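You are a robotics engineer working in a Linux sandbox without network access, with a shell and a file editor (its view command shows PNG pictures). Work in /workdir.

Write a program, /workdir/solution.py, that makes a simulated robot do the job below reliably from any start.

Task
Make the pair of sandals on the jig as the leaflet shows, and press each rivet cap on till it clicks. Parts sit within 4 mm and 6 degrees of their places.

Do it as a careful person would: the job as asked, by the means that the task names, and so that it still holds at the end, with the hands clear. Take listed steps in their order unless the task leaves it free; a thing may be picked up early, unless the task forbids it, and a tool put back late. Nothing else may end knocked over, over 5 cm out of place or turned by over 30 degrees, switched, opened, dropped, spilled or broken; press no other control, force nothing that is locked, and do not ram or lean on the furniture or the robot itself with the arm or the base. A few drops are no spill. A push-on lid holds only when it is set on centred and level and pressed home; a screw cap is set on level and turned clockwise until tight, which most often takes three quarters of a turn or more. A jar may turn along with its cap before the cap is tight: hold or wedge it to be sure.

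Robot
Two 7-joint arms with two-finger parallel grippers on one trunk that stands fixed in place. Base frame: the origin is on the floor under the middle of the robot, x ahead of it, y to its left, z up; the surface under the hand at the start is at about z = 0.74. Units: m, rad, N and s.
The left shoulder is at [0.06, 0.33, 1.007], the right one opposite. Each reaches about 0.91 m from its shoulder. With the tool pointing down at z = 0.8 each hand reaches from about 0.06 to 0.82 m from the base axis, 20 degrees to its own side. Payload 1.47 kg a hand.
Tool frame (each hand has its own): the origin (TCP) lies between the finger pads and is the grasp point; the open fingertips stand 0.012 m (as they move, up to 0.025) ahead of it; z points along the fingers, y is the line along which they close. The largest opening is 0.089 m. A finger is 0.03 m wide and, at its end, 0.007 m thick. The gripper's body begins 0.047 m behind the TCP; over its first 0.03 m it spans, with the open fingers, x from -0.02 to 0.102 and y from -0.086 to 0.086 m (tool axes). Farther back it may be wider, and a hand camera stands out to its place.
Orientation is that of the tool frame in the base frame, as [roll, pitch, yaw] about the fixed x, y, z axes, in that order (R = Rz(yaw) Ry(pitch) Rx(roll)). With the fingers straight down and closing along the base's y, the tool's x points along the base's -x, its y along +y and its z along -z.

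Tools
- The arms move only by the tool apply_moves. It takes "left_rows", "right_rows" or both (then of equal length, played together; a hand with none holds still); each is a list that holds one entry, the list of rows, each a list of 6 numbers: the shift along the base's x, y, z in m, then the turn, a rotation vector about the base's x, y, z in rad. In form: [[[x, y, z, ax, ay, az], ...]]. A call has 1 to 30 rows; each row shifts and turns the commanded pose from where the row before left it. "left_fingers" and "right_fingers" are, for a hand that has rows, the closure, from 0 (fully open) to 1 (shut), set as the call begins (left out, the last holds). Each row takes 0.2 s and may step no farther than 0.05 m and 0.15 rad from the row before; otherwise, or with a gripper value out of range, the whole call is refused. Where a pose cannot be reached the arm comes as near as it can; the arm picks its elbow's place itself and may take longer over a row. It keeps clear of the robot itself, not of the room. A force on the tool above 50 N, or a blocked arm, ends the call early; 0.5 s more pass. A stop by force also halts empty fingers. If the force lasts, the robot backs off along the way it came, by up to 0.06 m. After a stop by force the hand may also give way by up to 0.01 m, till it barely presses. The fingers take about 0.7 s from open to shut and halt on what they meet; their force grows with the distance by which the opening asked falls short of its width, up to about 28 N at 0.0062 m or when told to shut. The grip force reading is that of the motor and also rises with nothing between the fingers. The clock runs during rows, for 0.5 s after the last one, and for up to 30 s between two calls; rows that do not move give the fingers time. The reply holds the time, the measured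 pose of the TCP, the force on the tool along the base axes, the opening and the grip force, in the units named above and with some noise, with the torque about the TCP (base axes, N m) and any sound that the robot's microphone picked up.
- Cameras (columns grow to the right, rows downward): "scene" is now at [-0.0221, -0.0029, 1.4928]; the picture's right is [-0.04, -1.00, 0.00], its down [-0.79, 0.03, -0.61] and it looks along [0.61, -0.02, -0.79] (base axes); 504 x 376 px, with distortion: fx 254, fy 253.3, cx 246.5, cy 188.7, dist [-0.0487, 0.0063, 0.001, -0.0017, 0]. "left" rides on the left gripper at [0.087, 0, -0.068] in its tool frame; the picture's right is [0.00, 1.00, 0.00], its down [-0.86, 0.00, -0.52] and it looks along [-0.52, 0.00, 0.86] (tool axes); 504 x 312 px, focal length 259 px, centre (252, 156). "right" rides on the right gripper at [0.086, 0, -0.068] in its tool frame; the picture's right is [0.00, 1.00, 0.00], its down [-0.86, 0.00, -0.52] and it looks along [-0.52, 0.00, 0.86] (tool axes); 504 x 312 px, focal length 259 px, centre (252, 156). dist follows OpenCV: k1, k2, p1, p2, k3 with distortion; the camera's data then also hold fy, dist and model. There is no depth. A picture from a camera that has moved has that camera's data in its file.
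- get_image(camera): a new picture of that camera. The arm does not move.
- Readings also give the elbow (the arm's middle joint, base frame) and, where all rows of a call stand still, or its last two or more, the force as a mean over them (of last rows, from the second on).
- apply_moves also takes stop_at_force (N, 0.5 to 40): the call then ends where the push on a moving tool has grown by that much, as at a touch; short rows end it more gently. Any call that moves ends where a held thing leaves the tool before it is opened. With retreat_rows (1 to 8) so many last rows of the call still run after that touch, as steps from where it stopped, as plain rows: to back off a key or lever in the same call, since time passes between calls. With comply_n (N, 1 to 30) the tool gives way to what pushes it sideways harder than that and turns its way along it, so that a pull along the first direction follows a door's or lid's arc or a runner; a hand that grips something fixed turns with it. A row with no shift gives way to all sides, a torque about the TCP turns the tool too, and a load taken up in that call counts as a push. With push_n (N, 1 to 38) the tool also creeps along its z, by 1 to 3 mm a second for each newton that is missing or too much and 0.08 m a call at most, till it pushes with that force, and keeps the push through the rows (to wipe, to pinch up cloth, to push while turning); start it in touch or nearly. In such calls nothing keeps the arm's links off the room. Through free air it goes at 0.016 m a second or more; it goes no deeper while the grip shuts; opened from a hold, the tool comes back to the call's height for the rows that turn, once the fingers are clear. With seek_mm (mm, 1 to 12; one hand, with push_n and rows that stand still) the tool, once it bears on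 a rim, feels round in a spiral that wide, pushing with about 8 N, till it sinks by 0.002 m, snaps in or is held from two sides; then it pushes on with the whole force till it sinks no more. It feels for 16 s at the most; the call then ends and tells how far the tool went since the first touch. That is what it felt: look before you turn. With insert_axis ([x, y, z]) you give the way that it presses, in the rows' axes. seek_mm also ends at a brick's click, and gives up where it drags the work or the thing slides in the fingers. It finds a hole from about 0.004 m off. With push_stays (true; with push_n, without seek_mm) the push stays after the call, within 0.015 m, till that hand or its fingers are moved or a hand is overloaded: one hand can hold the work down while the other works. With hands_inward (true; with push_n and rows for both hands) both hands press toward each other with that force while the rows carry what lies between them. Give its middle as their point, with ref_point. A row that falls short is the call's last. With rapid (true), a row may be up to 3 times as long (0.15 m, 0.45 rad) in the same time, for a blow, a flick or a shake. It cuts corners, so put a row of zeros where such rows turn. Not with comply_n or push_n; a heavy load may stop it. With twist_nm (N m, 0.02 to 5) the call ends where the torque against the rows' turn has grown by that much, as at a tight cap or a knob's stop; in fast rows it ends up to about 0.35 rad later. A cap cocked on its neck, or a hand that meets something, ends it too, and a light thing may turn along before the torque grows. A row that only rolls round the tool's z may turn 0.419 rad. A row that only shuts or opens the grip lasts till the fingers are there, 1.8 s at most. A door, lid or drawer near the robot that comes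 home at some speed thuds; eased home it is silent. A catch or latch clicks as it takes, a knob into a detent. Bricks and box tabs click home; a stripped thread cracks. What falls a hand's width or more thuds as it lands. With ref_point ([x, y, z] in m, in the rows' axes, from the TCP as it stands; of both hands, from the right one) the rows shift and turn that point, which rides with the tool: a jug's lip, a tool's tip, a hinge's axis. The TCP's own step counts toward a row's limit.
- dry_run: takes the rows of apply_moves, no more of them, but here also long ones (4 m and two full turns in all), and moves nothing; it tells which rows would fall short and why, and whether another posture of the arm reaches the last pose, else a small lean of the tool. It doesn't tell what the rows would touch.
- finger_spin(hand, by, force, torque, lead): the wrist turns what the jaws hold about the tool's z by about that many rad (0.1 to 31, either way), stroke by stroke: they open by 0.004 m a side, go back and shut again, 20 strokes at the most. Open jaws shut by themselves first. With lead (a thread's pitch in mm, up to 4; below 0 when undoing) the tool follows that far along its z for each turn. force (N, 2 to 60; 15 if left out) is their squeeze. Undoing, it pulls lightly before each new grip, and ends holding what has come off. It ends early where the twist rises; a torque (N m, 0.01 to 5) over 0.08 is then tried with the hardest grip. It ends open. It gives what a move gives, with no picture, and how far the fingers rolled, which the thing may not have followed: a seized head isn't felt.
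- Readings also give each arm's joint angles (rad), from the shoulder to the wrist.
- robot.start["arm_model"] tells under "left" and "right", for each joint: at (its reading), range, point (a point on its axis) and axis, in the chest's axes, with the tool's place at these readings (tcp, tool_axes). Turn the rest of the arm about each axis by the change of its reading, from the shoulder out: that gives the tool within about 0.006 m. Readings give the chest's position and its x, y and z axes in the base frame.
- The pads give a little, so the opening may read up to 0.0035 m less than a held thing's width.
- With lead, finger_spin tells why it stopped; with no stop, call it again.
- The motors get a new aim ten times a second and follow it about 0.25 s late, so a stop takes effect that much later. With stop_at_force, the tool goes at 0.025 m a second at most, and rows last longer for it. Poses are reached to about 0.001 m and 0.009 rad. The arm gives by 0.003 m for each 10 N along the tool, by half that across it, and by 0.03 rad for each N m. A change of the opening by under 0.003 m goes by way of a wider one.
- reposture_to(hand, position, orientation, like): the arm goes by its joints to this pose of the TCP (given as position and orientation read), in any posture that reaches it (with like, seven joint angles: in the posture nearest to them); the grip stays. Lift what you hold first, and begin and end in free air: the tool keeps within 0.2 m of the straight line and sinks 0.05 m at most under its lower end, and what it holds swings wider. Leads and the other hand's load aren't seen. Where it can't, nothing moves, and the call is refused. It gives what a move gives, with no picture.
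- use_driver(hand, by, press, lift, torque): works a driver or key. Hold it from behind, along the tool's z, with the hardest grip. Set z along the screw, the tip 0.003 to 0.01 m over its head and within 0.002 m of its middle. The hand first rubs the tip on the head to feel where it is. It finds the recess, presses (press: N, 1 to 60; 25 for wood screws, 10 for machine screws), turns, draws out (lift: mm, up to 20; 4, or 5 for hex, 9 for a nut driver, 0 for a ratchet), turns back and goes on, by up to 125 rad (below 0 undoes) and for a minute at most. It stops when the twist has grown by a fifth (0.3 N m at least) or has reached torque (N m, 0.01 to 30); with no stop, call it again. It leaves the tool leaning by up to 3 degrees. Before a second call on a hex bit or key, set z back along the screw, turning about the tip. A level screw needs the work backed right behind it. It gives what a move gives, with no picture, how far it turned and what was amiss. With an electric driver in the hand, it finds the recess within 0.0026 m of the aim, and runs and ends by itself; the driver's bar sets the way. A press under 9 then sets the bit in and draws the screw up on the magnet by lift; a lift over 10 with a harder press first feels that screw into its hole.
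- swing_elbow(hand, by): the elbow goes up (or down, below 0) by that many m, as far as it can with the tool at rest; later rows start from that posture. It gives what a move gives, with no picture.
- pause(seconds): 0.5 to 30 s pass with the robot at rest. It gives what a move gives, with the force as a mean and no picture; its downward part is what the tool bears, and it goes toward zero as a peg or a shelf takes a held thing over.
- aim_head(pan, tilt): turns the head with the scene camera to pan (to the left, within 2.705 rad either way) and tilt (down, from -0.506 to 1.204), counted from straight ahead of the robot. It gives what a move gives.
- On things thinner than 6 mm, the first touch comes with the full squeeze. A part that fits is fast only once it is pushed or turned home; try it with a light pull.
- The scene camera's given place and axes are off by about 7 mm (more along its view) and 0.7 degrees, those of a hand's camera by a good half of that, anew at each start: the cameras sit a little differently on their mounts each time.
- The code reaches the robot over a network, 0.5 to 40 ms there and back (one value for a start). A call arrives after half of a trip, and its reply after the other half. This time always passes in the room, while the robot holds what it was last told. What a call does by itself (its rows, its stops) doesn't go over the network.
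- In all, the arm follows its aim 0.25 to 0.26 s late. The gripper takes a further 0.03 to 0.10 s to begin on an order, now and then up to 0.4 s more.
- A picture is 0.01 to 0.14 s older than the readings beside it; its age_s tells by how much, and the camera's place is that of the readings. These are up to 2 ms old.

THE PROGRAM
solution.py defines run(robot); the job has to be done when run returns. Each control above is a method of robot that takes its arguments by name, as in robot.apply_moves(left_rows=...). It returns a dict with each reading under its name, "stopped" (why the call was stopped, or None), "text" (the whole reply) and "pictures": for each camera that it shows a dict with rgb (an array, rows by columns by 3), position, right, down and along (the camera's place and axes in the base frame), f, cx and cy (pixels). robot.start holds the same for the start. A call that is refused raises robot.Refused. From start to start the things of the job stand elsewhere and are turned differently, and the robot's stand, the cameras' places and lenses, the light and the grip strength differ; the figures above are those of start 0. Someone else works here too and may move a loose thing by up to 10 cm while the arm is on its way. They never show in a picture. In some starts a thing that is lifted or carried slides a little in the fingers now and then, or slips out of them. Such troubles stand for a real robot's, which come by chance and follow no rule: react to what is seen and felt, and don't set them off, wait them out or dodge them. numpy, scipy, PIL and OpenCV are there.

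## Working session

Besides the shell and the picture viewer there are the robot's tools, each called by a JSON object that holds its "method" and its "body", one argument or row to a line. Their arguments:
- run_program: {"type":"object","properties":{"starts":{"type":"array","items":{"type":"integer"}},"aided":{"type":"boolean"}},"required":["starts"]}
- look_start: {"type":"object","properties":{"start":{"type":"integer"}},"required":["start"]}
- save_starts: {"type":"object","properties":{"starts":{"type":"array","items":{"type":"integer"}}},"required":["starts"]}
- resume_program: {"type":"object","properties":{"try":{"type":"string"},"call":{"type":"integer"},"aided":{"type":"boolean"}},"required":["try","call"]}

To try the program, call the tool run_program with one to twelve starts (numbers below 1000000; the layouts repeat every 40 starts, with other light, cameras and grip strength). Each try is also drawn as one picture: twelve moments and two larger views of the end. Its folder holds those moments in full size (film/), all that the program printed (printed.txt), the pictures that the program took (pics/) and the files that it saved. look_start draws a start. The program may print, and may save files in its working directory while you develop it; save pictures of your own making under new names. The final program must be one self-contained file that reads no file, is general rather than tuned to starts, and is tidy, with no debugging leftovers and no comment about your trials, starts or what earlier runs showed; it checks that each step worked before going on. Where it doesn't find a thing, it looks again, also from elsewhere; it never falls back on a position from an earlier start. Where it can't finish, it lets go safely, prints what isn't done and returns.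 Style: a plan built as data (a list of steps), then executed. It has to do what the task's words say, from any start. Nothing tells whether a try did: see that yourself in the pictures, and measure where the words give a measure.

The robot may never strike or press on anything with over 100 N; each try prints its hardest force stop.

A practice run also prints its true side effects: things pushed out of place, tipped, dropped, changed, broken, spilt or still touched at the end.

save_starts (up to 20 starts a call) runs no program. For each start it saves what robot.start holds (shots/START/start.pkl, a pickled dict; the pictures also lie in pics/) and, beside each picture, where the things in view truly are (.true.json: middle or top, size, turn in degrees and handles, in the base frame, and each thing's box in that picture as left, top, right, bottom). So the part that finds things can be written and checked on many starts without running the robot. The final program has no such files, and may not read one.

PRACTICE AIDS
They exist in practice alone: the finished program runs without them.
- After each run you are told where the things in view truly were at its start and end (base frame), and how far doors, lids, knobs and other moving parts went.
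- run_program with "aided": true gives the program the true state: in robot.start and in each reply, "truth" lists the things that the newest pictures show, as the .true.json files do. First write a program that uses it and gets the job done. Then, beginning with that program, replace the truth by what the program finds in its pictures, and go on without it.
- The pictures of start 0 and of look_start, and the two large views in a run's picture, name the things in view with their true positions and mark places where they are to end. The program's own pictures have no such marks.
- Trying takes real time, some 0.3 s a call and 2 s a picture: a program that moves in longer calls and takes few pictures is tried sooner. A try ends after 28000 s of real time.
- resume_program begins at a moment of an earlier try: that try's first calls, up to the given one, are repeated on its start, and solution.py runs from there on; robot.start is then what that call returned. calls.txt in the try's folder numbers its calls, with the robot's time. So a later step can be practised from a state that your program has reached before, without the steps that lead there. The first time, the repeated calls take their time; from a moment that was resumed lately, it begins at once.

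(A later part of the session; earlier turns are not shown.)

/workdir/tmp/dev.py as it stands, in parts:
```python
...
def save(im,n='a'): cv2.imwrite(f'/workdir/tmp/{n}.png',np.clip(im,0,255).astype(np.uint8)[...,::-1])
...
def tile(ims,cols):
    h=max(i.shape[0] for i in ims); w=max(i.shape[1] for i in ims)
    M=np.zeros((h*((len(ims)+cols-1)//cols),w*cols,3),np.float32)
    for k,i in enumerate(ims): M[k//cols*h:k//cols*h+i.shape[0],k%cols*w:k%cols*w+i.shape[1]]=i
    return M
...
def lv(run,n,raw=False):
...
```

```bash
cd /workdir && cat src/find.py
```

```text
from parts import *
from scipy import fft

# ---------------------------------------------------------------- finding things


class TopView:
    """Pictures laid out on a level plane, for finding flat outlines."""

    def __init__(self, views, corner, size, height, cell=0.003):
        self.corner, self.cell, self.height = np.array(corner[:2]), cell, height
        x, y = np.meshgrid(*(low + np.arange(0, length, cell) for low, length in zip(self.corner, size)))
        grid = np.stack([x, y, np.full_like(x, height)], -1)
        self.layers = []
        for view in views:
            pixels = view.project(grid)
            self.layers.append((view.sample(cv2.GaussianBlur(view.rgb, (0, 0), 0.6), pixels), view.shows(pixels)))

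    def usual_colour(self):
        return np.median(np.concatenate([rgb[shown] for rgb, shown in self.layers]), 0)

    def slopes(self, tint):
        """The direction in which a tint grows, as a complex number of length 1 where it does so clearly."""
        total, count = 0.0, 0.0
        for rgb, shown in self.layers:
            level = cv2.GaussianBlur(np.float32(TINTS[tint](rgb)), (0, 0), 1.0)
            down, right = np.gradient(level)
            shown = cv2.erode(np.uint8(shown), np.ones((5, 5)))
            total = total + shown * (right + 1j * down) / np.maximum(np.hypot(right, down), 0.04)
            count = count + shown
        return np.complex64(total / np.maximum(count, 1))

    def search(self, shape, tint, yaws, count=3):
        """The best places of a shape's upper outline, as poses."""
        rows = (shape.tints == tint) & (shape.first[:, 2] > 0.9)
        points, inward = shape.points[rows], -shape.second[rows]
        slopes = self.slopes(tint)
        size = [fft.next_fast_len(length + int(0.11 / self.cell)) for length in slopes.shape]
        spectrum, found = fft.fft2(slopes, size), []
        for yaw in yaws:
            R = about_z(yaw)
            column, row = np.round((points @ R.T)[:, :2] / self.cell).astype(int).T
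            stencil = np.zeros(size, np.complex64)
            np.add.at(stencil, (row, column), (inward @ R.T)[:, :2] @ [1, 1j])
            scores = fft.ifft2(spectrum * fft.fft2(stencil).conj()).real[:len(slopes), :slopes.shape[1]]
            place = np.unravel_index(scores.argmax(), scores.shape)
            origin = np.r_[self.corner + self.cell * np.array(place[::-1]), self.height - points[0, 2]]
            found.append((scores[place] / len(points), Pose(origin, R)))
        best = []
        for score, pose in sorted(found, key=lambda item: -item[0]):
            if score > 0.25 and len(best) < count and all(
                    np.linalg.norm(pose.p - other.p) > 0.02 or abs(wrap(pose.yaw - other.yaw)) > 0.4 for other in best):
                best.append(pose)
        return best


def find_jig(view, height):
    """The jig in a picture of the head camera, or None."""
    view.balance(WOOD / TopView([view], (0.35, -0.4), (0.35, 0.8), height).usual_colour())
    top = TopView([view], (0.15, -0.5), (0.8, 1.0), height)
    fits = [fit_pose([view], JIG, guess, np.r_[0.01, 0.01, 0.001, 0.002, 0.002, 0.05], (3, 2))
            for guess in top.search(JIG, "blue", np.radians(np.arange(-30, 31, 3)))]
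    return max((fit for fit in fits if fit[1] > 0.45), key=lambda fit: fit[1], default=(None,))[0]


def white_balance(views, jig):
    """The gains that give the board round the jig the colour of wood."""
    x, y = np.meshgrid(np.arange(-0.19, 0.12, 0.005), np.arange(-0.2, 0.2, 0.005))
    points = jig(np.stack([x, y, np.full_like(x, -JIG_HEIGHT)], -1)[(x < -0.15) | (np.abs(y) > 0.16)])
    colours = np.concatenate([view.sample(view.raw, pixels)[view.shows(pixels)]
                              for view in views for pixels in [view.project(points)]])
    gains = WOOD / np.median(colours / (colours[:, 1:2] + 1), 0)
    return gains / gains[1]


def calibrate(views, jig, height_doubt):
    """How a hand's camera sits on its mount and where the jig is, from several views of the jig."""
    shape, values = JIG, np.zeros(14)
    spread = np.r_[[0.005] * 3, [0.01] * 3, 0.004, 0.02, 0.02, height_doubt, 0.0005, 0.0005, 0.05, 0.0005]

    def misses(values):
        pose = jig.nudged(values[7:13])
        return np.concatenate([
            ((view.correct(values[:7]).project(pose(shape.points[index] + values[13] * shape.second[index])) - found)
             * normals).sum(1) for view, (index, found, normals, _) in zip(views, matches)])

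    guesses = [fit_pose([view], shape, jig, np.r_[[0.02] * 3, 0.01, 0.01, 0.05], (24, 14, 8, 4))[0] for view in views]
    for reach in (6, 4, 2, 2):
        matches = [match_edges(view, shape, guess, min(reach, 3)) for view, guess in zip(views, guesses)]
        weights = np.concatenate([match[3] for match in matches])
        values = solve(misses, weights, values, lambda values: values / spread, 8.0 if reach > 4 else 0.4 * reach, 4)
        guesses = [jig.nudged(values[7:13])] * len(views)
        share = np.sum(weights * ramp(np.abs(misses(values)), 1.6, 0.8)) / max(len(weights), 200)
    return values[:7], guesses[0], share


class Thing:
    """A part as it was seen; score tells how well the pictures bear that out, from 0 to 1."""

    def __init__(self, kind, pose, score=1.0):
        self.kind, self.pose, self.score = kind, pose, score
        self.shape, self.sort = SHAPES[kind], kind.split()[-1]

    @property
    def middle(self):
        return self.pose(self.shape.middle)

    @property
    def cloud(self):
        return self.pose(np.r_[self.shape.corners, self.shape.points[::2]])

    def covers(self, view, point):
        outline = cv2.convexHull(np.float32(view.project(self.pose(self.shape.corners))))
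        return cv2.pointPolygonTest(outline, tuple(view.project(point)), False) > 0

    def same_as(self, other):
        reach = {"cap": 0.011, "strap": 0.04}.get(self.sort, 0.06)
        alike = self.kind == other.kind or (self.sort == other.sort and self.sort != "strap")
        return alike and np.linalg.norm(self.middle - other.middle) < reach


def is_upright(thing):
    return thing.pose.tilt < 0.75


def cap_lift(cap):
    """How high the middle of a cap is over what it rests on."""
    return CAP_WALL / 2 if is_upright(cap) else CAP_HEIGHT - CAP_WALL / 2 if cap.pose.tilt > 2.4 else CAP_RADIUS


def rise_to_rest(cap, jig):
    """By how much a cap would have to rise to rest on the table, the board or the jig, whichever is nearest."""
    floors = jig.p[2] - np.array([0, JIG_HEIGHT, JIG_HEIGHT + BOARD_HEIGHT])
    return min(floors + cap_lift(cap) - cap.pose.p[2], key=abs)


def distinct(things):
    kept = []
    for thing in sorted(things, key=lambda thing: -thing.score):
        if not any(thing.same_as(other) for other in kept):
            kept.append(thing)
    return kept


def colour_map(view, kind):
    return view.likeness[kind] * view.clear


def patches(view, kind, jig, around, reach):
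    """The patches of a kind's colour and size near a place: each as a point just over the table."""
    lift, least, most = (CAP_HEIGHT / 2, 5e-5, 3.5e-4) if kind == "cap" else (0.015, 1.5e-4, 6e-3)
    _, labels, stats, middles = cv2.connectedComponentsWithStats(
        cv2.morphologyEx(np.uint8(colour_map(view, kind) > 0.45), cv2.MORPH_OPEN, disc(3)))
    cut = set(np.r_[labels[0], labels[:, 0], labels[:, -1]]) | {0}
    for label in set(np.flatnonzero(stats[:, cv2.CC_STAT_AREA] > 15)) - cut:
        point = view.on_level(middles[label], jig.p[2] - JIG_HEIGHT + lift)
        point = view.on_level(middles[label], floor_under(jig, point) + lift)
        area = stats[label, cv2.CC_STAT_AREA] * (view.eye.inv()(point)[2] / view.focal[0]) ** 2
        if on_table(jig, point) and least < area < most and np.abs(point - around)[:2].max() < reach:
            yield point


def overlap(view, kind, pose):
    """The pixels of a part's silhouette that have its colour, and those that should or should not have it."""
    inside = SHAPES[kind].silhouette(view, pose)
    if not inside.any():
        return np.zeros(2)
    left, top, width, height = cv2.boundingRect(inside)
    box = np.s_[max(top - 5, 0):top + height + 5, max(left - 5, 0):left + width + 5]
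    inside, likeness = inside[box], colour_map(view, kind)[box]
    around = cv2.dilate(inside, np.ones((9, 9))) - inside
    return np.array([(likeness * inside).sum(), (inside * view.clear[box]).sum() + (likeness * around).sum()])


def fitted(kind, views, guess, reaches=(7, 4, 3, 2, 2)):
    """Fit a part to the views from a guess. One view alone leaves its height close to the guess."""
    shape, sort = SHAPES[kind], kind.split()[-1]
    depth = 0.004 if len(views) > 1 else 0.0003 if sort == "cap" else 0.002
    tilt = {"cap": 0.02, "strap": 0.15}.get(sort, 0.05)
    pose, score = fit_pose(views, shape, guess, np.r_[0.005, 0.005, depth, tilt, tilt, 0.2], reaches)
    if sort in ("cap", "strap"):
        agreed, total = sum(overlap(view, kind, pose) for view in views)
        score = np.sqrt(score * agreed / (total + 10))
    if sort == "strap":
        score *= 1 - 0.3 * ramp(min(pose.tilt - 0.4, abs(pose.tilt - np.pi / 2)), 0.12, 0.4)
    shown = np.any([view.shows(view.project(pose(shape.points))) for view in views], 0).mean()
    return Thing(kind, pose, float(score * ramp(shown, 0.2, 0.75)))


def agreement(thing, view):
    """How well one view shows a part where it is thought to be, from 0 to 1."""
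    index, found, normals, weights = match_edges(view, thing.shape, thing.pose, 2)
    misses = ((view.project(thing.pose(thing.shape.points[index])) - found) * normals).sum(1)
    return float(np.sum(weights * ramp(np.abs(misses), 2.2, 1.2)) / max(len(index), 10))


def flat_guesses(kind, views, jig, around, reach):
    """For each place where the outline fits, the heights at which the part may lie there."""
    top = TopView(views, around - reach - 0.1, [2 * reach + 0.2] * 2, jig.p[2] - JIG_HEIGHT + 0.01, 0.0035)
    for pose in top.search(SHAPES[kind], "black" if "sole" in kind else "cream", np.radians(np.arange(0, 360, 4))):
        sight = pose.p - views[-1].eye.p
        rise = round(float(floor_under(jig, pose.p) - jig.p[2] + JIG_HEIGHT), 4)
        rises = [rise] + [rise + SOLE_HEIGHT] * (rise > 0 and "footbed" in kind) + [0.0] * (rise < 0)
        if on_table(jig, pose.p):
            yield [pose.shifted(sight * rise / sight[2]) for rise in rises]


def strap_guesses(kind, views, jig, point):
    """The ways of standing, leaning or lying whose outlines best cover the leather round a point."""
    view, shape = views[-1], SHAPES[kind]
    evidence = np.float32(2 * colour_map(view, kind) - view.clear)
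    slack, guesses = int(0.035 * view.focal[0] / np.linalg.norm(point - view.eye.p)), []
    padded = np.pad(evidence, slack)
    for lean, count in ((0.0, 18), (0.4, 36), (np.pi / 2, 36)):
        trials = []
        for yaw in np.radians(10) * np.arange(count):
            R = about_z(yaw) @ turn([0, lean, 0])
            pose = Pose(point - R @ shape.middle, R)
            pose = pose.raised(floor_under(jig, point) - pose(shape.corners)[:, 2].min())
            inside = shape.silhouette(view, pose)
            left, top, width, height = cv2.boundingRect(inside)
            if width:
                cover = cv2.matchTemplate(padded[top:top + height + 2 * slack, left:left + width + 2 * slack],
                                          np.float32(inside[top:top + height, left:left + width]), cv2.TM_CCORR)
                _, score, _, shift = cv2.minMaxLoc(cover)
                middle = pose(shape.middle)
                moved = view.on_level(view.project(middle) + shift - slack, middle[2])
                trials.append((score, pose.shifted(moved - middle)))
        guesses += [pose for _, pose in sorted(trials, key=lambda trial: -trial[0])[:2]]
    return guesses


def cap_at(views, jig, point):
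    """The cap at a point. Standing and lying look much alike, so the height on which the views agree counts too."""
    pixel = views[-1].project(point)
    line = np.array([views[-1].on_level(pixel, z) for z in jig.p[2] + np.arange(-0.028, 0.04, 0.001)])
    agreed = sum(view.sample(cv2.blur(colour_map(view, "cap"), (19, 19)), view.project(line)) for view in views[:-1])
    point = line[(agreed - 3 * np.abs(line[:, 2] - point[2])).argmax()]
    lying = [Pose(point, about_z(yaw) @ turn([0, np.pi / 2, 0])) for yaw in np.radians(np.arange(0, 180, 20))]
    lying.sort(key=lambda pose: -np.divide(*sum(overlap(each, "cap", pose) + [0, 1] for each in views)))

    def merit(cap):
        afloat = min(abs(rise_to_rest(cap, jig)), 0.004) if len(views) > 1 else 0.0
        return cap.score - 30 * afloat - 0.02 * is_upright(cap)  # a lying cap's shadow rounds its outline

    return max((fitted("cap", views, pose) for pose in [Pose(point)] + lying[:2]), key=merit)


def best_fit(kind, views, guesses):
    """The best fit from any of the guesses. A middling one may be caught on wrong edges, so it is shaken."""
    best = max((fitted(kind, views, pose) for pose in guesses), key=lambda thing: thing.score)
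    if 0.4 < best.score < (0.75 if best.sort == "strap" else 0.85):
        sight = unit(best.middle - views[-1].eye.p)
        shakes = np.r_[np.c_[np.zeros((2, 3)), 0.12 * np.eye(3)[:2]], [np.r_[0.007 * sight, 0, 0, 0]]]
        shaken = [fitted(kind, views, best.pose.nudged(shake), (4, 3, 2, 2)) for shake in np.r_[shakes, -shakes]]
        best = max([best] + shaken, key=lambda thing: thing.score)
    return best


def find(kind, views, jig, around, reach, known=()):
    """The parts of a kind near a place, the surest first. The last view leads, the others bear it out."""
    sort, things = kind.split()[-1], []
    if sort in ("sole", "footbed"):
        things = [best_fit(kind, views, group) for group in flat_guesses(kind, views, jig, around, reach)]
        return distinct(thing for thing in things if thing.score > 0.55)
    for point in patches(views[-1], kind, jig, around, reach):
        if not any(thing.covers(views[-1], point) for thing in [*known, *things] if thing.score > 0.55):
            others = [view for view in views[:-1] if view.shows(view.project([point]))[0]]
            others.sort(key=lambda view: -np.linalg.norm(view.eye.p - point))
            some = others[-2:] + views[-1:]
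            if sort == "cap":
                things.append(cap_at(some, jig, point))
            elif guesses := strap_guesses(kind, some, jig, point):
                things.append(best_fit(kind, some, guesses))
    return distinct(thing for thing in things if thing.score > (0.3 if sort == "cap" else 0.42))
```

```bash
cd /workdir && cat src/kin.py && cat tmp/st.py && cat tmp/dev.py && cat tmp/ed.py && cat build.py
```

```text
import cv2
import numpy as np
from scipy.spatial.transform import Rotation

UP = np.array([0.0, 0.0, 1.0])
DOWN = np.diag([-1.0, 1.0, -1.0])


def turn(vector):
    return cv2.Rodrigues(np.array(vector, float))[0]


def turn_of(matrix):
    return Rotation.from_matrix(matrix).as_rotvec()


def about_z(angle):
    return turn([0.0, 0.0, angle])


def attitude(yaw, lean=0.0):
    """Tool axes: fingers down, turned by yaw; lean > 0 brings the camera's side up."""
    return about_z(yaw) @ turn([0.0, lean, 0.0]) @ DOWN


def wrap(angle):
    return (angle + np.pi) % (2 * np.pi) - np.pi


def unit(vector):
    return vector / np.maximum(np.linalg.norm(vector, axis=-1, keepdims=True), 1e-12)


class Pose:
    """A rigid placement: axes R and origin p."""

    def __init__(self, p=(0.0, 0.0, 0.0), R=np.eye(3)):
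        self.p, self.R = np.array(p, float), np.array(R, float)

    def __matmul__(self, other):
        return Pose(self.R @ other.p + self.p, self.R @ other.R)

    def __call__(self, points):
        return np.asarray(points) @ self.R.T + self.p

    def inv(self):
        return Pose(-self.R.T @ self.p, self.R.T)

    def shifted(self, by):
        return Pose(self.p + by, self.R)

    def raised(self, by):
        return self.shifted(UP * by)

    def nudged(self, step):
        """Shifted by step[:3] and turned about its own origin by step[3:], in the outer axes."""
        return Pose(self.p + step[:3], turn(step[3:]) @ self.R)

    def step_to(self, other):
        return np.r_[other.p - self.p, turn_of(other.R @ self.R.T)]

    @property
    def yaw(self):
        return np.arctan2(self.R[1, 0], self.R[0, 0])

    @property
    def tilt(self):
        return np.arccos(np.clip(self.R[2, 2], -1, 1))


class Chain:
    """Kinematics of one arm, to choose postures that keep its links off the furniture."""

    SWIVELS = np.linspace(-1.6, 1.6, 17)
    HAND_BALLS = np.array([[0, 0, -0.09, 0.045], [0, 0, -0.15, 0.05], [0.085, 0, -0.07, 0.025],
                           [0, 0.055, -0.06, 0.03], [0, -0.055, -0.06, 0.03], [0, 0, -0.005, 0.02]])

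    def __init__(self, model, chest):
        self.at = np.array(model["at"])
        self.low, self.high = np.array(model["range"]).T
        self.points = np.array(model["point"]) + chest
        self.axes = unit(np.array(model["axis"]))
        self.tool = Pose(np.array(model["tcp"]) + chest, turn(turn_of(np.array(model["tool_axes"]).T)))
        self.cross = np.array([np.cross(np.eye(3), axis) for axis in self.axes])

    def forward(self, q):
        """Joint points, joint axes, tool origin and tool axes for each row of joint angles."""
        R, p = np.tile(np.eye(3), (len(q), 1, 1)), np.zeros((len(q), 3))
        points, axes = [], []
        for i, K in enumerate(self.cross):
            points.append(R @ self.points[i] + p)
            axes.append(R @ self.axes[i])
            a = (q[:, i] - self.at[i])[:, None, None]
            R = R @ (np.eye(3) + np.sin(a) * K + (1 - np.cos(a)) * K @ K)
            p = points[-1] - R @ self.points[i]
        return np.stack(points, 1), np.stack(axes, 1), R @ self.tool.p + p, R @ self.tool.R

    def balls(self, q):
        """Centres and radii of balls that cover the links and the hand."""
        points, axes, p, R = self.forward(q)
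        shoulder, elbow, wrist, head = points[:, 1], points[:, 3], points[:, 5], points[:, 6]
        bulge = -0.04 * axes[:, 5]  # the forearm meets the wrist from one side
        links = [(shoulder + elbow) / 2, elbow, (2 * elbow + wrist) / 3, (elbow + 2 * wrist) / 3,
                 (elbow + 4 * wrist) / 5 + bulge, wrist + bulge, wrist, head - 0.08 * R[:, :, 2]]
        hand = np.einsum("nij,kj->nki", R, self.HAND_BALLS[:, :3]) + p[:, None]
        radii = np.r_[0.09, 0.09, 0.08, 0.07, 0.052, 0.057, 0.07, 0.06, self.HAND_BALLS[:, 3]]
        return np.concatenate([np.stack(links, 1), hand], 1), radii

    def postures(self, pose):
        """Elbow-up joint angles for a pose, one row for each swivel of the arm, and which rows reach it."""
        reach = pose.p - 0.25 * pose.R[:, 2] - self.points[0]
        q = np.tile([0.0, 0.3, 0.0, 1.6, 0.0, 1.2, 0.0], (len(self.SWIVELS), 1))
        q[:, 2] = self.SWIVELS
        q[:, 0] = np.arctan2(reach[1], reach[0]) * self.axes[0, 2] - 0.8 * self.SWIVELS
        _, axes, _, R = self.forward(q)
        q[:, 6] = np.arctan2(np.einsum("ni,ni->n", np.cross(R[:, :, 1], pose.R[:, 1]), axes[:, 6]),
                             R[:, :, 1] @ pose.R[:, 1])
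        free = [0, 1, 3, 4, 5, 6]
        for _ in range(30):
            points, axes, p, R = self.forward(q)
            error = np.c_[pose.p - p, 0.3 * turn_of(pose.R @ R.transpose(0, 2, 1))]
            miss = np.linalg.norm(error, axis=1)
            if miss.max() < 2e-4:
                break
            J = np.concatenate([np.cross(axes, p[:, None] - points), 0.3 * axes], 2)[:, free]
            step = np.linalg.solve(J @ J.transpose(0, 2, 1) + 2e-5 * np.eye(6), J @ error[:, :, None])[:, :, 0]
            q[:, free] += step * np.minimum(1, 0.4 / np.abs(step).max(1, keepdims=True))
            q[:, 3] = np.maximum(q[:, 3], 0.45)
        q[:, [4, 6]] = wrap(q[:, [4, 6]])
        return q, (miss < 5e-4) & (q > self.low + 0.06).all(1) & (q < self.high - 0.06).all(1)

    def strain(self, q):
        """How far each posture is from an easy one."""
        spare = np.minimum(q - self.low, self.high - q)
        spare[:, 3] = np.minimum(spare[:, 3], q[:, 3] - 0.4)
        return 0.5 * q[:, 2] ** 2 + 0.1 * q[:, 4] ** 2 + 12 * (np.maximum(0, 0.45 - spare) ** 2).sum(1)
import sys,pickle,glob,os,io,types,builtins,time,re
import numpy as np
from scipy.spatial.transform import Rotation
def load(run,step):
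    """the current solution.py's code with a run's saved state"""
    d=glob.glob('/workdir/runs/'+run+'*')[0]
    os.makedirs('/workdir/tmp/w',exist_ok=True); os.chdir('/workdir/tmp/w')
    m=types.ModuleType('sol'); sys.modules['sol']=m
    exec(compile(open('/workdir/solution.py').read(),'/workdir/solution.py','exec'),m.__dict__)
    m.log=lambda *a:None
    job=m._restore(open(d+f'/state{step:02d}.pkl','rb').read(),types.SimpleNamespace(start=None))
    m._patch(job)
    if job.rig.readings is None:
        L=open(d+'/log.txt').read(); pre=L[:L.index(f'(step {step},')]
        ns=re.findall(r'pic v(\d+)',pre)
        rd=job.rig.readings=dict(pickle.load(open(d+f'/v{ns[-1] if ns else "000"}.pkl','rb'))[1])
        for s,h in job.hands.items():
            q=np.array(re.findall(rf' {s[0]} n\d+ p.* q\[([^]]*)\]',pre)[-1].split(),float)
            put(job,h,h.aim,q,True)
    return m,job
def put(job,h,pose,q,snap=False):
    m=sys.modules['sol']
    for _ in range(12):
        pts,ax,p,R=h.chain.forward(q[None]); e=np.r_[pose.p-p[0],0.3*m.turn_of(pose.R@R[0].T)]
        J=np.concatenate([np.cross(ax[0],p[0]-pts[0]),0.3*ax[0]],1)
        q=q+J@np.linalg.solve(J.T@J+1e-4*np.eye(6),e)
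    rd=job.rig.readings; rd[h.side+'_joint angles']=q; rd[h.side+'_position']=pose.p+h.bias
    rd[h.side+'_orientation']=Rotation.from_matrix(pose.R).as_euler('xyz'); rd['stopped']=None
class Pic(Exception): pass
def fake(m,job,say=print):
    """moves are only pretended; the first picture ends it"""
    def call(control,**a):
        h=job.hands[a.get('hand') or ('left' if 'left_rows' in a else 'right')]
        if control=='reposture_to':
            put(job,h,m.Pose(a['position'],Rotation.from_euler('xyz',a['orientation']).as_matrix()),np.array(a['like']))
            say('repos',h.side,np.round(a['position'],3),np.round(a['orientation'],2),np.round(a['like'],1))
        else:
            for r in a[h.side+'_rows'][0]: put(job,h,h.pose.nudged(np.array(r)),h.joints)
        return job.rig.readings
    def pic(c): raise Pic()
    job.rig.call,job.rig.picture=call,pic
import sys,pickle,glob,time; sys.path[:0]=['/workdir/src','/workdir/tmp']
from see import *
np.set_printoptions(precision=4,suppress=True,linewidth=170)
RUN='/workdir/runs/008_start0/'
def loadv(n,cal=None,run=RUN):
    pic,rd,tr=pickle.load(open(run+n+'.pkl','rb'))
    v=View(pic)
    h=min(('left','right'),key=lambda h:np.linalg.norm(np.array(rd[h+'_position'])-pic['position']))
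    v.tool=Pose(rd[h+'_position'],Rotation.from_euler('xyz',rd[h+'_orientation']).as_matrix()); v.h=h; v.rd=rd
    if cal: v.correct(cal[h][0]).balance(cal[h][1])
    v.hide_fingers(v.tool,rd[h+'_width'])
    return v
def rect(v,F,x0,x1,y0,y1,res=0.0002):
    X,Y=np.meshgrid(np.arange(x0,x1,res),np.arange(y1,y0,-res))
    uv=v.project(F(np.stack([X,Y,X*0],-1))).astype(np.float32)
    return cv2.remap(v.rgb,uv[...,0],uv[...,1],cv2.INTER_CUBIC)
def save(im,n='a'): cv2.imwrite(f'/workdir/tmp/{n}.png',np.clip(im,0,255).astype(np.uint8)[...,::-1])
def overlay(v,shape,pose,sc=3,pad=15,reach=2,size=None):
    i,px,n=visible_edges(v,shape,pose); _,fd,_,w=match_edges(v,shape,pose,reach)
    a=v.project(pose(shape.points)); lo=np.maximum(a.min(0)-pad,0).astype(int); hi=np.minimum(a.max(0)+pad,v.rgb.shape[1::-1]).astype(int)
    if (hi<=lo+2).any(): return np.zeros((size or 10,size or 10,3),np.uint8)
    if size: sc=size/(hi-lo).max()
    c=v.rgb*(0.7+0.3*v.clear[...,None])+(1-v.clear[...,None])*[0,0,40]
    im=cv2.resize(np.clip(c[lo[1]:hi[1],lo[0]:hi[0]],0,255).astype(np.uint8),None,fx=sc,fy=sc,interpolation=cv2.INTER_CUBIC)
    for p,f,ww in zip(px,fd,w): cv2.circle(im,tuple(np.round(((p-lo+0.5)*sc-0.5)*16).astype(int)),22,(0,255,0) if ww>0.5 and np.linalg.norm(p-f)<1.2 else (255,0,255),-1,cv2.LINE_AA,4)
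    return im
def tile(ims,cols):
    h=max(i.shape[0] for i in ims); w=max(i.shape[1] for i in ims)
    M=np.zeros((h*((len(ims)+cols-1)//cols),w*cols,3),np.float32)
    for k,i in enumerate(ims): M[k//cols*h:k//cols*h+i.shape[0],k%cols*w:k%cols*w+i.shape[1]]=i
    return M
def contour(mask,x0,y1,res,pt):
    cs=cv2.findContours(mask.astype(np.uint8),cv2.RETR_LIST,cv2.CHAIN_APPROX_NONE)[0]
    cs=[np.c_[x0+c[:,0,0]*res,y1-c[:,0,1]*res] for c in cs if len(c)>300]
    cs=[c for c in cs if cv2.pointPolygonTest(np.float32(c),pt,False)>0]
    c=min(cs,key=len)
    return c if cv2.contourArea(np.float32(c),True)>0 else c[::-1]
def lv(run,n,raw=False):
    pic,rd,tr,cal,jig=pickle.load(open(f'/workdir/runs/{run}/v{n:03d}.pkl','rb'))
    v=View(pic); v.rd=rd; v.truth=tr
    v.jig=Pose(*jig) if jig else None
    if cal is None: return v
    h=min(('left','right'),key=lambda h:np.linalg.norm(np.array(rd[h+'_position'])-pic['position']))
    v.tool=Pose(rd[h+'_position'],Rotation.from_euler('xyz',rd[h+'_orientation']).as_matrix()); v.h=h; v.opening=rd[h+'_width']
    if not raw: v.correct(cal[0]).balance(cal[1])
    return v.hide_fingers(v.tool,rd[h+'_width'])
def sub(path, old, new):
    path='/workdir/src/'+path.removesuffix('.py')+'.py' if '/' not in path else path
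    s = open(path).read()
    assert s.count(old) == 1, (path, old[:60], s.count(old))
    open(path, 'w').write(s.replace(old, new))
def between(path, start, end, new):
    path='/workdir/src/'+path.removesuffix('.py')+'.py' if '/' not in path else path
    s = open(path).read()
    i = s.index(start); j = s.index(end, i) if end else len(s)
    open(path, 'w').write(s[:i] + new + s[j:])
import re, sys
job = sys.argv[1] if len(sys.argv) > 1 else 'job'
dev = len(sys.argv) > 2 and sys.argv[2] == 'dev'
names = ['kin', 'see', 'parts', 'find', 'arm'] + job.split(',')
out, imports = [], []
for n in names:
    s = open(f'/workdir/src/{n}.py').read()
    s = re.sub(r'^from (kin|see|parts|find|arm|job\w*|bench|grip) import \*\n', '', s, flags=re.M)
    for m in re.findall(r'^(?:import|from) .*\n', s, flags=re.M):
        if m not in imports: imports.append(m)
    s = re.sub(r'^(?:import|from) .*\n', '', s, flags=re.M)
    if not dev:
        s = re.sub(r'^ *log\(.*\n', '', s, flags=re.M)
    out.append(s.strip('\n'))
its = sorted({n.strip() for i in imports if i.startswith('from itertools') for n in i.split('import')[1].split(',')})
imports = [i for i in imports if not i.startswith('from itertools')] + ['from itertools import ' + ', '.join(its) + '\n']
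std = sorted(i for i in imports if not re.search('cv2|numpy|scipy', i))
lib = sorted((i for i in imports if re.search('cv2|numpy|scipy', i)), key=lambda i: (i.startswith('from'), i))
try: head = open('/workdir/src/head.txt').read()
except FileNotFoundError: head = ''
text = head + ''.join(std) + ('\n' if std else '') + ''.join(lib) + '\n' + '\n\n\n'.join(out) + '\n'
if dev:
    text += open('/workdir/src/devtail.py').read()
    opts = dict(a.split('=', 1) for a in sys.argv[3:])
    if 'pre' in opts: text += f"_PRE = {opts['pre']!r}\n"
    if 'until' in opts: text += f"_UNTIL = {opts['until']}\n"
    if 'tip' in opts: text += '_TIP = True\n'
    if 'run' in opts:
        import base64
        k = int(opts['step'])
        call = int(re.search(rf'\(step {k}, call (\d+)', open(f"/workdir/runs/{opts['run']}/log.txt").read())[1])
        text += f"_RESUME = ({k}, {call}, {base64.b64encode(open(f'/workdir/runs/' + opts['run'] + f'/state{k:02d}.pkl', 'rb').read())!r})\n"
        print('resume', opts['run'], 'call', call)
open('/workdir/solution.py', 'w').write(text)
compile(text, 'solution.py', 'exec')
print(len(text.splitlines()), 'lines')
```

```bash
cd /workdir && ./L 035_start57 | grep -n "" | sed -n '/cap 1 of the left/,$p' | cut -c1-170 | head -90; cat src/parts.py | head -60
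```

```text
104:== cap 1 of the left sandal (step 12, call 292, cpu 50)
105:      bore [-0.01  0.    1.  ] [array([], dtype=float64), array([-0.41])]
106:   seen cap 0.88 [0.4754 0.3078 0.7528] tilt 0  None
107:      bore [0.   0.01 1.  ] [array([], dtype=float64), array([-0.39, -0.24])]
108:   seen cap 0.91 [0.4752 0.3074 0.7528] tilt 0 confirmed [0.99, 1.0]
109:move left cap seat [0.634 0.168 0.818]
110:   held cap 1.0 [-0.1  0.   0.3  0.   2.6 -0. ] [-8.   0.  23.8]
111:   held cap 0.98 [-0.3 -0.   0.4  0.   5.6 -0. ] [-8.3  0.  24.2]
112:   jig [ 0.   0.9 -0.  -0.  -0.  -0. ] 0.98
113:   held cap 0.99 [ 0.3  0.  -0.3 -0.  -4.7 -0. ] [-8.   0.1 23.9]
114:   jig [-0.3 -0.4 -0.  -0.  -0.   0.4] 0.78
115:   inserted [-0.9  0. ] [-0.3 -0.8  0.3 -3.2 -0.3  3.2]
116:   pressed -1.1 ['snap']
117:== cap 2 of the left sandal (step 13, call 313, cpu 56)
118:      bore [0. 0. 1.] [array([], dtype=float64), array([-0.3])]
119:   seen cap 0.92 [0.3605 0.2769 0.7438] tilt 0  None
120:      bore [-0.  0.  1.] [array([], dtype=float64), array([-0.32, -0.31])]
121:   seen cap 0.92 [0.3607 0.2769 0.7438] tilt 0 confirmed [1.0, 1.0]
122:move left cap seat [0.633 0.066 0.818]
123:   held cap 1.0 [-0.1  0.1  0.3  0.   2.6 -0. ] [-8.7  0.1 23.5]
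124:   held cap 0.9 [-0.2  0.1  0.3 -0.   3.9 -0. ] [-9.   0.2 23.7]
125:   jig [-0.   0.  -0.  -0.  -0.  -0.4] 1.0
126:   held cap 1.0 [ 0.1  0.  -0.2  0.  -3.  -0. ] [-8.9  0.2 23.6]
127:   jig [-0.4 -0.1 -0.  -0.  -0.  -0.5] 1.0
128:   inserted [-0.9  0. ] [ 0.6  1.4  0.5  6.7 -2.4  3.7]
129:   pressed -0.7 ['snap']
130:== cap 3 of the left sandal (step 14, call 337, cpu 61)
131:      bore [-0.  0.  1.] [array([], dtype=float64), array([-0.4])]
132:   seen cap 0.88 [0.4523 0.2626 0.7528] tilt 0  None
133:      bore [-0.    0.01  1.  ] [array([], dtype=float64), array([-0.39, -0.18])]
134:   seen cap 0.9 [0.4522 0.2624 0.7528] tilt 0 confirmed [1.0, 1.0]
135:move left cap seat [0.56  0.164 0.818]
136:   held cap 1.0 [-0.2  0.  -0.6  0.   0.9  0. ] [-8.   0.  22.8]
137:   held cap 0.98 [-0.1  0.1  0.  -0.   0.8 -0. ] [-8.1  0.1 22.8]
138:   jig [-0.1  0.6 -0.  -0.   0.  -1. ] 1.0
139:   held cap 0.88 [ 0.1 -0.  -0.1  0.  -2.5  0. ] [-7.9  0.1 22.7]
140:   jig [-0.1  1.  -0.  -0.   0.  -0.6] 0.99
141:   inserted [-0.9  0. ] [ 0.  -1.   4.  -0.5  1.9 -2.8]
142:   pressed 3.4 []
143:   held cap 0.94 [ 0.1 -0.  -0.1 -0.  -1.8 -0. ] [-7.8  0.1 22.6]
144:   jig [-0.3  1.2 -0.  -0.   0.  -0.7] 0.99
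145:   inserted [-0.9  0. ] [ 0.8 -0.7  4.   2.6 -2.4  4.3]
146:   pressed 3.6 []
147:   held cap 0.99 [ 0.1  0.  -0.1 -0.  -1.5 -0. ] [-7.8  0.1 22.6]
148:   jig [-0.3  1.2 -0.  -0.   0.  -0.7] 0.99
149:   inserted [-2.2  0. ] [-0.1 -1.6  3.9  3.2 11.8  4.3]
150:   pressed -0.6 ['snap']
151:== cap 4 of the left sandal (step 15, call 371, cpu 66)
152:      bore [-0.  0.  1.] [array([], dtype=float64), array([-0.23])]
153:   seen cap 0.84 [0.3987 0.2545 0.7528] tilt 0  None
154:      bore [0. 0. 1.] [array([], dtype=float64), array([-0.22,  0.03])]
155:   seen cap 0.86 [0.3985 0.2549 0.7528] tilt 0 confirmed [0.97, 0.97]
156:move left cap seat [0.559 0.072 0.818]
157:   held cap 1.0 [-0.2  0.  -0.   0.   2.7 -0. ] [-9.1  0.  23.1]
158:   held cap 0.97 [ 0.2  0.  -0.  -0.  -2.9  0. ] [-8.9  0.1 23.1]
159:   jig [-0.2 -0.2 -0.  -0.   0.  -0.2] 1.0
160:   held cap 0.95 [ 0.2 -0.  -0.2  0.  -3.2 -0. ] [-8.8  0.1 22.9]
161:   jig [-0.2  0.  -0.  -0.   0.  -0.3] 1.0
162:   inserted [-0.9  0. ] [ 0.3  0.6  0.6  3.6 -0.4 -3.5]
163:   pressed -1.3 ['snap']
164:== cap 1 of the right sandal (step 16, call 395, cpu 70)
165:      bore [-0. -0.  1.] [array([], dtype=float64), array([-0.17])]
166:   seen cap 0.92 [ 0.3736 -0.2674  0.7438] tilt 0  None
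167:      bore [-0.01  0.    1.  ] [array([], dtype=float64), array([-0.17, -0.18])]
168:   seen cap 0.88 [ 0.3737 -0.2677  0.7438] tilt 0 confirmed [1.0, 0.98]
169:move right cap seat [0.633 0.045 0.818]
170:   held cap 1.0 [-0.5 -0.  -0.6 -0.   5.  -0. ] [-8.9 -0.  23.3]
171:TROUBLE the cap slipped out of the fingers
172:   state 51 (at 51, call 412, cpu 74)
173:survey [('cap', 0.77, [0.361, -0.238, 0.744], 0), ('cap', 0.74, [0.572, -0.086, 0.758], 0), ('cap', 0.71, [0.363, 0.147, 0.743], 0), ('cap', 0.7, [0.376, 0.008, 0.746
174:      bore [-0.  0.  1.] [array([], dtype=float64), array([-0.28])]
175:   seen cap 0.84 [ 0.3604 -0.2382  0.7438] tilt 0  None
176:      bore [0.   0.01 1.  ] [array([], dtype=float64), array([-0.27, -0.01])]
177:   seen cap 0.9 [ 0.3603 -0.2383  0.7438] tilt 0 confirmed [0.97, 1.0]
178:move right cap seat [0.633 0.045 0.818]
179:   held cap 1.0 [-0.3 -0.  -0.1  0.   3.7 -0. ] [-8.5 -0.  23.7]
180:   held cap 0.85 [-0.   0.1 -0.2 -0.  -0.7 -0. ] [-8.5  0.1 23.5]
181:   jig [ 0.2  0.1 -0.   0.  -0.  -0.4] 1.0
182:   held cap 0.95 [ 0.3 -0.  -0.3  0.  -4.3  0. ] [-8.2  0.1 23.2]
183:   jig [ 0.1  0.1 -0.   0.  -0.  -0.8] 1.0
184:   inserted [-0.9  0. ] [ 0.6 -0.8  1.  -1.1  0.4  4.3]
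185:   pressed -0.5 ['snap']
186:== cap 2 of the right sandal (step 17, call 463, cpu 84)
187:      bore [0. 0. 1.] [array([], dtype=float64), array([0.13])]
188:   seen cap 0.88 [ 0.571  -0.0864  0.7541] tilt 179  None
189:      bore [-0.99  0.16 -0.  ] [array([-0.12]), array([], dtype=float64)]
190:   seen cap 0.41 [ 0.5052 -0.085   0.7753] tilt 89  None
191:      bore [-0.  0.  1.] [array([], dtype=float64), array([0.19])]
192:   seen cap 0.9 [ 0.5719 -0.0859  0.7541] tilt 179  None
193:TROUBLE the cap is no longer where it was
from see import *

# ---------------------------------------------------------------- the parts
# Sandal axes: x from heel to toe, y to the left, z up from the underside. Outlines are the left foot's, in 0.1 mm.

OUTLINE = np.reshape([
    -997, 48, -997, -44, -986, -88, -976, -117, -962, -145, -945, -171, -922, -193, -858, -234, -799, -251,
    -572, -252, -498, -242, -470, -244, -457, -249, -435, -267, -420, -290, -414, -319, -411, -393, -408, -409,
    -394, -437, -372, -460, -345, -476, -313, -482, -282, -478, -254, -465, -231, -444, -215, -418, -208, -389,
    -206, -361, -208, -286, -205, -256, -201, -240, -185, -213, -173, -203, -147, -190, -118, -186, -89, -186,
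    -17, -200, 136, -260, 283, -334, 306, -353, 323, -382, 331, -452, 342, -480, 361, -505, 388, -521, 402, -527,
    434, -531, 465, -525, 492, -510, 514, -487, 528, -459, 536, -415, 542, -402, 557, -377, 568, -369, 609, -352,
    696, -328, 766, -300, 833, -266, 910, -218, 958, -181, 968, -169, 997, -114, 997, 67, 993, 83, 967, 121,
    945, 142, 847, 212, 783, 251, 676, 304, 592, 337, 565, 351, 545, 373, 534, 401, 530, 446, 515, 488, 494, 509,
    470, 525, 427, 534, 398, 529, 370, 516, 359, 507, 340, 483, 334, 470, 319, 413, 311, 399, 301, 386, 273, 370,
    245, 361, 156, 346, 98, 332, -31, 292, -101, 282, -102, 315, -112, 326, -127, 328, -137, 341, -151, 347,
    -188, 335, -205, 355, -214, 417, -229, 442, -250, 462, -261, 471, -290, 480, -320, 481, -349, 475, -363, 468,
    -387, 449, -403, 422, -412, 393, -415, 333, -425, 306, -443, 283, -469, 268, -484, 264, -620, 262, -650, 265,
    -710, 263, -799, 254, -842, 240, -870, 227, -908, 203, -942, 172, -960, 148, -975, 121], (-1, 2)) * 1e-4
LINER = np.reshape([
    -957, 32, -959, -28, -957, -43, -940, -101, -918, -140, -898, -162, -886, -172, -834, -202, -790, -213,
    -655, -215, -565, -213, -506, -203, -389, -175, -330, -166, -181, -149, -92, -147, -5, -162, 149, -223,
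    296, -297, 311, -299, 626, -299, 671, -296, 741, -270, 835, -222, 909, -172, 932, -152, 941, -140, 955, -114,
    957, -99, 956, 65, 940, 89, 910, 121, 811, 188, 665, 265, 581, 298, 567, 301, 132, 297, 45, 273, -12, 254,
    -85, 238, -129, 230, -249, 220, -323, 218, -413, 219, -533, 226, -608, 227, -713, 223, -743, 218, -787, 214,
    -845, 197, -894, 164, -916, 143, -931, 117, -948, 76], (-1, 2)) * 1e-4
SIDES = {"left": 1, "right": -1}
POSTS = np.array([[0.043, 0.043], [0.043, -0.043], [-0.031, 0.038], [-0.031, -0.038]])
POST_RADIUS, POST_TOP, HOLE_RADIUS = 0.0023, 0.030, 0.0033
SOLE_HEIGHT, BED_HEIGHT, EAR_HEIGHT, EAR_RADIUS = 0.0118, 0.010, 0.0024, 0.009
CAP_RADIUS, CAP_WALL, CAP_HEIGHT, CAP_BORE = 0.0064, 0.0077, 0.009, 0.0026
STRAPS = {  # half span, height and width of the arch; place along the sandal; half distance of the holes
    "red": (0.0315, 0.0286, 0.026, 0.043, 0.043),
    "brown": (0.0267, 0.0466, 0.020, -0.031, 0.038),
}
JIG_HALF, JIG_HEIGHT, POCKET_Y, POCKET_DEPTH, POCKET_PLAY = (0.118, 0.128), 0.020, 0.062, 0.004, 0.001
BOARD_X, BOARD_SIDE, BOARD_HEIGHT = (-0.2, 0.13), 0.4, 0.009  # like the table's edges, counted from the jig
TABLE_FRONT, TABLE_SIDE, RACK_END, RACK_SIDE = -0.242, 0.495, -0.037, -0.504


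def for_side(outline, side):
    return outline if side == "left" else (outline * [1, -1])[::-1]


def jig_shape():
    shape = Shape()
    shape.add_rim(np.array([[1, 1], [-1, 1], [-1, -1], [1, -1]]) * JIG_HALF, 0, 1, "blue", True, 0.005)
    for side in SIDES:
        shape.add_rim(pocket_outline(side)[::-1], 0, 1, "blue", True)
    return shape


def pocket_outline(side):
    points, along = resample(for_side(OUTLINE, side), 0.001)
    return points + POCKET_PLAY * along[:, ::-1] * [1, -1] + [0, SIDES[side] * POCKET_Y]


def add_posts(shape, low):
    for post in POSTS:
        shape.add_wall(circle(post, POST_RADIUS, 36), low, POST_TOP - 0.002, "brass", 4)
```

```bash
cd /workdir && grep -n "" runs/035_start57/log.txt | sed -n '/cap 2 of the right/,$p' | cut -c1-200 | head -40; sed -n 60,132p src/parts.py
```

```text
649:== cap 2 of the right sandal (step 17, call 463, cpu 84)
650:   t634.3 apply r n1 p[0.6323 0.043  0.8819] w0.0245 f[0.  0.5 0.7] q[ 0.3  0.9  0.6  1.  -0.5  1.3 -0.8]   
651:   t636.6 repos r n0 p[ 0.5416 -0.1025  0.8841] w0.0245 f[-0.4 -0.4 -0.2] q[ 0.2  0.1  0.2  2.4  0.1  0.2 -0.2]   
652:   t638.5 apply r n3 p[ 0.5414 -0.1024  0.809 ] w0.0886 f[-0.6  0.2  0.5] q[ 0.3  0.3  0.2  2.4  0.   0.  -0.1] {'right_fingers': 0.0}  
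653:   [pic v106 right]
654:      bore [0. 0. 1.] [array([], dtype=float64), array([0.13])]
655:   seen cap 0.88 [ 0.571  -0.0864  0.7541] tilt 179  None
656:   t648.1 apply r n2 p[ 0.5417 -0.1023  0.8857] w0.0886 f[1.6 0.4 0.6] q[ 0.2  0.1  0.2  2.4  0.1  0.2 -0.2]   
657:   t651.3 repos r n0 p[ 0.57   -0.0959  0.884 ] w0.0886 f[ 0.6 -0.3 -0.6] q[ 0.5  0.4 -0.   1.8  0.   1.   2. ]   
658:   t652.6 apply r n4 p[ 0.5704 -0.0963  0.8028] w0.0403 f[ 0.3 -0.2 -0.7] q[ 0.5  0.5 -0.   1.8  0.   0.8  2. ] {'right_fingers': 0.551}  
659:   [pic v107 right]
660:      bore [-0.99  0.16 -0.  ] [array([-0.12]), array([], dtype=float64)]
661:   seen cap 0.41 [ 0.5052 -0.085   0.7753] tilt 89  None
662:   t661.1 apply r n3 p[ 0.57   -0.0962  0.8837] w0.0403 f[0.1 0.  0.5] q[ 0.5  0.4 -0.   1.8  0.   1.   2. ]   
663:   t662.9 repos r n0 p[ 0.4697 -0.0842  0.8848] w0.0403 f[0.4 0.1 0.8] q[ 0.5 -0.   0.   2.5 -0.7  0.4  1.1]   
664:   t664.5 apply r n3 p[ 0.4696 -0.0844  0.8276] w0.0887 f[ 0.  -0.5 -0.6] q[ 0.5  0.1  0.   2.5 -0.9  0.3  1.4] {'right_fingers': 0.0}  
665:   [pic v108 right]
666:      bore [-0.  0.  1.] [array([], dtype=float64), array([0.19])]
667:   seen cap 0.9 [ 0.5719 -0.0859  0.7541] tilt 179  None
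668:   t672.5 apply r n2 p[ 0.47   -0.0844  0.8833] w0.0887 f[ 0.1  0.7 -0.1] q[ 0.5 -0.   0.1  2.5 -0.6  0.4  1.1]   
669:   t674.2 repos r n0 p[ 0.5709 -0.0954  0.8849] w0.0887 f[ 0.1  0.4 -0.3] q[ 0.4  0.4 -0.   1.8  0.   1.   2. ]   
670:   t675.6 apply r n4 p[ 0.5702 -0.0954  0.8036] w0.0404 f[ 1.1  0.4 -0.1] q[ 0.4  0.5 -0.   1.8  0.   0.8  2. ] {'right_fingers': 0.551}  
671:   [pic v109 right]
672:TROUBLE the cap is no longer where it was
673:   state 52 (at 52, call 479, cpu 109)
674:   t677.0 apply r n3 p[ 0.5706 -0.0957  0.884 ] w0.0404 f[-0.5  0.  -0.5] q[ 0.4  0.4 -0.   1.8  0.   1.   2. ]   
675:   t679.7 repos r n0 p[ 0.5886 -0.1889  1.0041] w0.0404 f[0.2 0.1 0.7] q[ 0.2  0.   0.   2.  -0.1  0.8  0.4]   
676:   t681.0 apply r n2 p[ 0.5885 -0.1886  1.0041] w0.0886 f[-0.3 -0.6  1.3] q[ 0.3  0.   0.   2.  -0.1  0.8  0.4] {'right_fingers': 0.0}  
677:   [pic v110 right]
678:   t682.7 repos r n0 p[ 0.478  -0.2534  1.0041] w0.0886 f[-0.7  0.2  0.3] q[-0.2 -0.3  0.4  2.3  0.1  0.9  0.1]   
679:   t683.6 apply r n2 p[ 0.4785 -0.2534  1.0045] w0.0886 f[-0.2 -0.5 -0.2] q[-0.2 -0.3  0.4  2.3  0.1  1.   0.1] {'right_fingers': 0.0}  
680:   [pic v111 right]
681:   t685.1 repos r n0 p[ 0.4793 -0.093   1.0042] w0.0886 f[ 0.6  0.2 -0.6] q[ 0.1 -0.1  0.4  2.1 -0.1  1.   0.6]   
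682:   t686.1 apply r n2 p[ 0.4791 -0.093   1.0042] w0.0886 f[-0.1  0.1  0. ] q[ 0.1 -0.1  0.4  2.1 -0.1  1.   0.6] {'right_fingers': 0.0}  
683:   [pic v112 right]
684:   t689.0 repos r n0 p[ 0.2992 -0.3136  1.0093] w0.0886 f[-0.6  0.3  0.1] q[-0.2 -0.9  0.2  2.6  0.2  1.4 -0.1]   
685:   t689.9 apply r n2 p[ 0.2995 -0.3134  1.0095] w0.0886 f[ 0.2 -0.3 -0.8] q[-0.2 -0.9  0.2  2.6  0.2  1.4 -0.1]   
686:   t692.2 repos l n0 p[0.5907 0.3007 1.0034] w0.0889 f[-0.3  0.6 -0.6] q[-0.  -0.1  0.1  2.1 -0.   0.7  0.1]   
687:   t693.1 apply l n2 p[0.5904 0.3013 1.0034] w0.0889 f[ 0.1  0.2 -0.8] q[-0.  -0.1  0.1  2.1 -0.   0.7  0.1] {'left_fingers': 0.0}  
688:   [pic v113 left]
        shape.add_wall(circle(post, POST_RADIUS, 36), low, POST_TOP - 0.002, "brass", 4)
        shape.add_rim(circle(post, 0.0014), POST_TOP - 0.0005, 1, "brass", step=0.0012)
        shape.add_solid(circle(post, POST_RADIUS - 0.0004, 8), SOLE_HEIGHT, POST_TOP - 0.001)


def sole_shape(side, sunk=0.0):
    shape, outline = Shape(), for_side(OUTLINE, side)
    shape.add_rim(outline, SOLE_HEIGHT - 0.0003, 1, "black")
    shape.add_rim(outline, sunk + 0.0004, -1, "black")
    shape.add_solid(outline, sunk + 0.0004, SOLE_HEIGHT - 0.0003)
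    add_posts(shape, SOLE_HEIGHT + 0.004)
    return shape


def footbed_shape(side, holes=True):
    shape = Shape()
    shape.add_rim(for_side(LINER, side), BED_HEIGHT + 0.0002, 1, "cream", True, 0.0025)
    for post in POSTS if holes else ():
        shape.add_rim(circle(post, HOLE_RADIUS + 0.0001)[::-1], BED_HEIGHT - 0.0002, 1, "light", True, 0.0013)
    shape.add_solid(for_side(OUTLINE, side), 0, BED_HEIGHT)
    return shape


def strap_shape(colour):
    span, height, width, _, hole = STRAPS[colour]
    shape, band = Shape(), Pose(R=[[0, 0, 1], [1, 0, 0], [0, 1, 0]])
    arc = np.c_[np.cos(np.linspace(0, np.pi, 25)), np.sin(np.linspace(0, np.pi, 25))]
    outer, inner = (np.r_[[[a, 0]], arc * [a, b - 0.0035] + [0, 0.0035], [[-a, 0]]]
                    for a, b in ((span, height), (span - 0.0027, height - 0.0027)))
    for line in (outer, inner[::-1]):
        shape.add_wall(line, -width / 2, width / 2, colour, 5, band, False)
        for facing in (-1, 1):
            shape.add_rim(line, facing * width / 2, facing, colour, step=0.0025, frame=band, closed=False)
    shape.add_solid(np.r_[outer, inner[::-1]], -width / 2, width / 2, band)
    ear = np.r_[[[EAR_RADIUS, span]], arc[::2] * EAR_RADIUS + [0, hole], [[-EAR_RADIUS, span]]]
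    eye = circle([0, hole], HOLE_RADIUS, 16)[::-1]
    for end in (Pose(), Pose(R=about_z(np.pi))):
        for facing, z in ((-1, 0), (1, EAR_HEIGHT)):
            shape.add_rim(ear, z, facing, colour, step=0.0018, frame=end, closed=False)
            shape.add_rim(eye, z, facing, colour, step=0.0013, frame=end)
        shape.add_solid(np.r_[ear, ear[:1], eye, eye[:1]], 0, EAR_HEIGHT, end)
    return shape


def cap_shape():
    """Counted from the middle of its wall, with z toward the closed end."""
    shape, ring = Shape(), circle([0, 0], CAP_RADIUS, 32)
    for facing in (-1, 1):
        shape.add_rim(ring, facing * CAP_WALL / 2, facing, "brass", step=0.001)
    shape.add_wall(ring, -CAP_WALL / 2, CAP_WALL / 2, "brass", 6)
    shape.add_solid(ring[::2], -CAP_WALL / 2, CAP_WALL / 2)
    return shape


JIG = jig_shape()
SHAPES = {"cap": cap_shape(),
          **{f"{side} sole": sole_shape(side) for side in SIDES},
          **{f"{side} footbed": footbed_shape(side) for side in SIDES},
          **{f"{colour} strap": strap_shape(colour) for colour in STRAPS}}


def floor_under(jig, point):
    """The height of the jig, the board or the table at a place."""
    x, y, _ = jig.inv()(point)
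    if abs(x) < JIG_HALF[0] and abs(y) < JIG_HALF[1]:
        return jig.p[2]
    on_board = BOARD_X[0] < x < BOARD_X[1] and abs(y) < BOARD_SIDE
    return jig.p[2] - JIG_HEIGHT - (0 if on_board else BOARD_HEIGHT)


def on_table(jig, point):
    x, y, _ = jig.inv()(point)
    return TABLE_FRONT - 0.03 < x < 0.26 and abs(y) < TABLE_SIDE + 0.03
```

```bash
cd /workdir && cat > tmp/a.py <<'E'
from dev import *
ims=[lv('035_start57',n).rgb for n in (106,107,108,109)]
save(tile(ims,2))
E
python3 tmp/a.py
```

```text
(no output)
```

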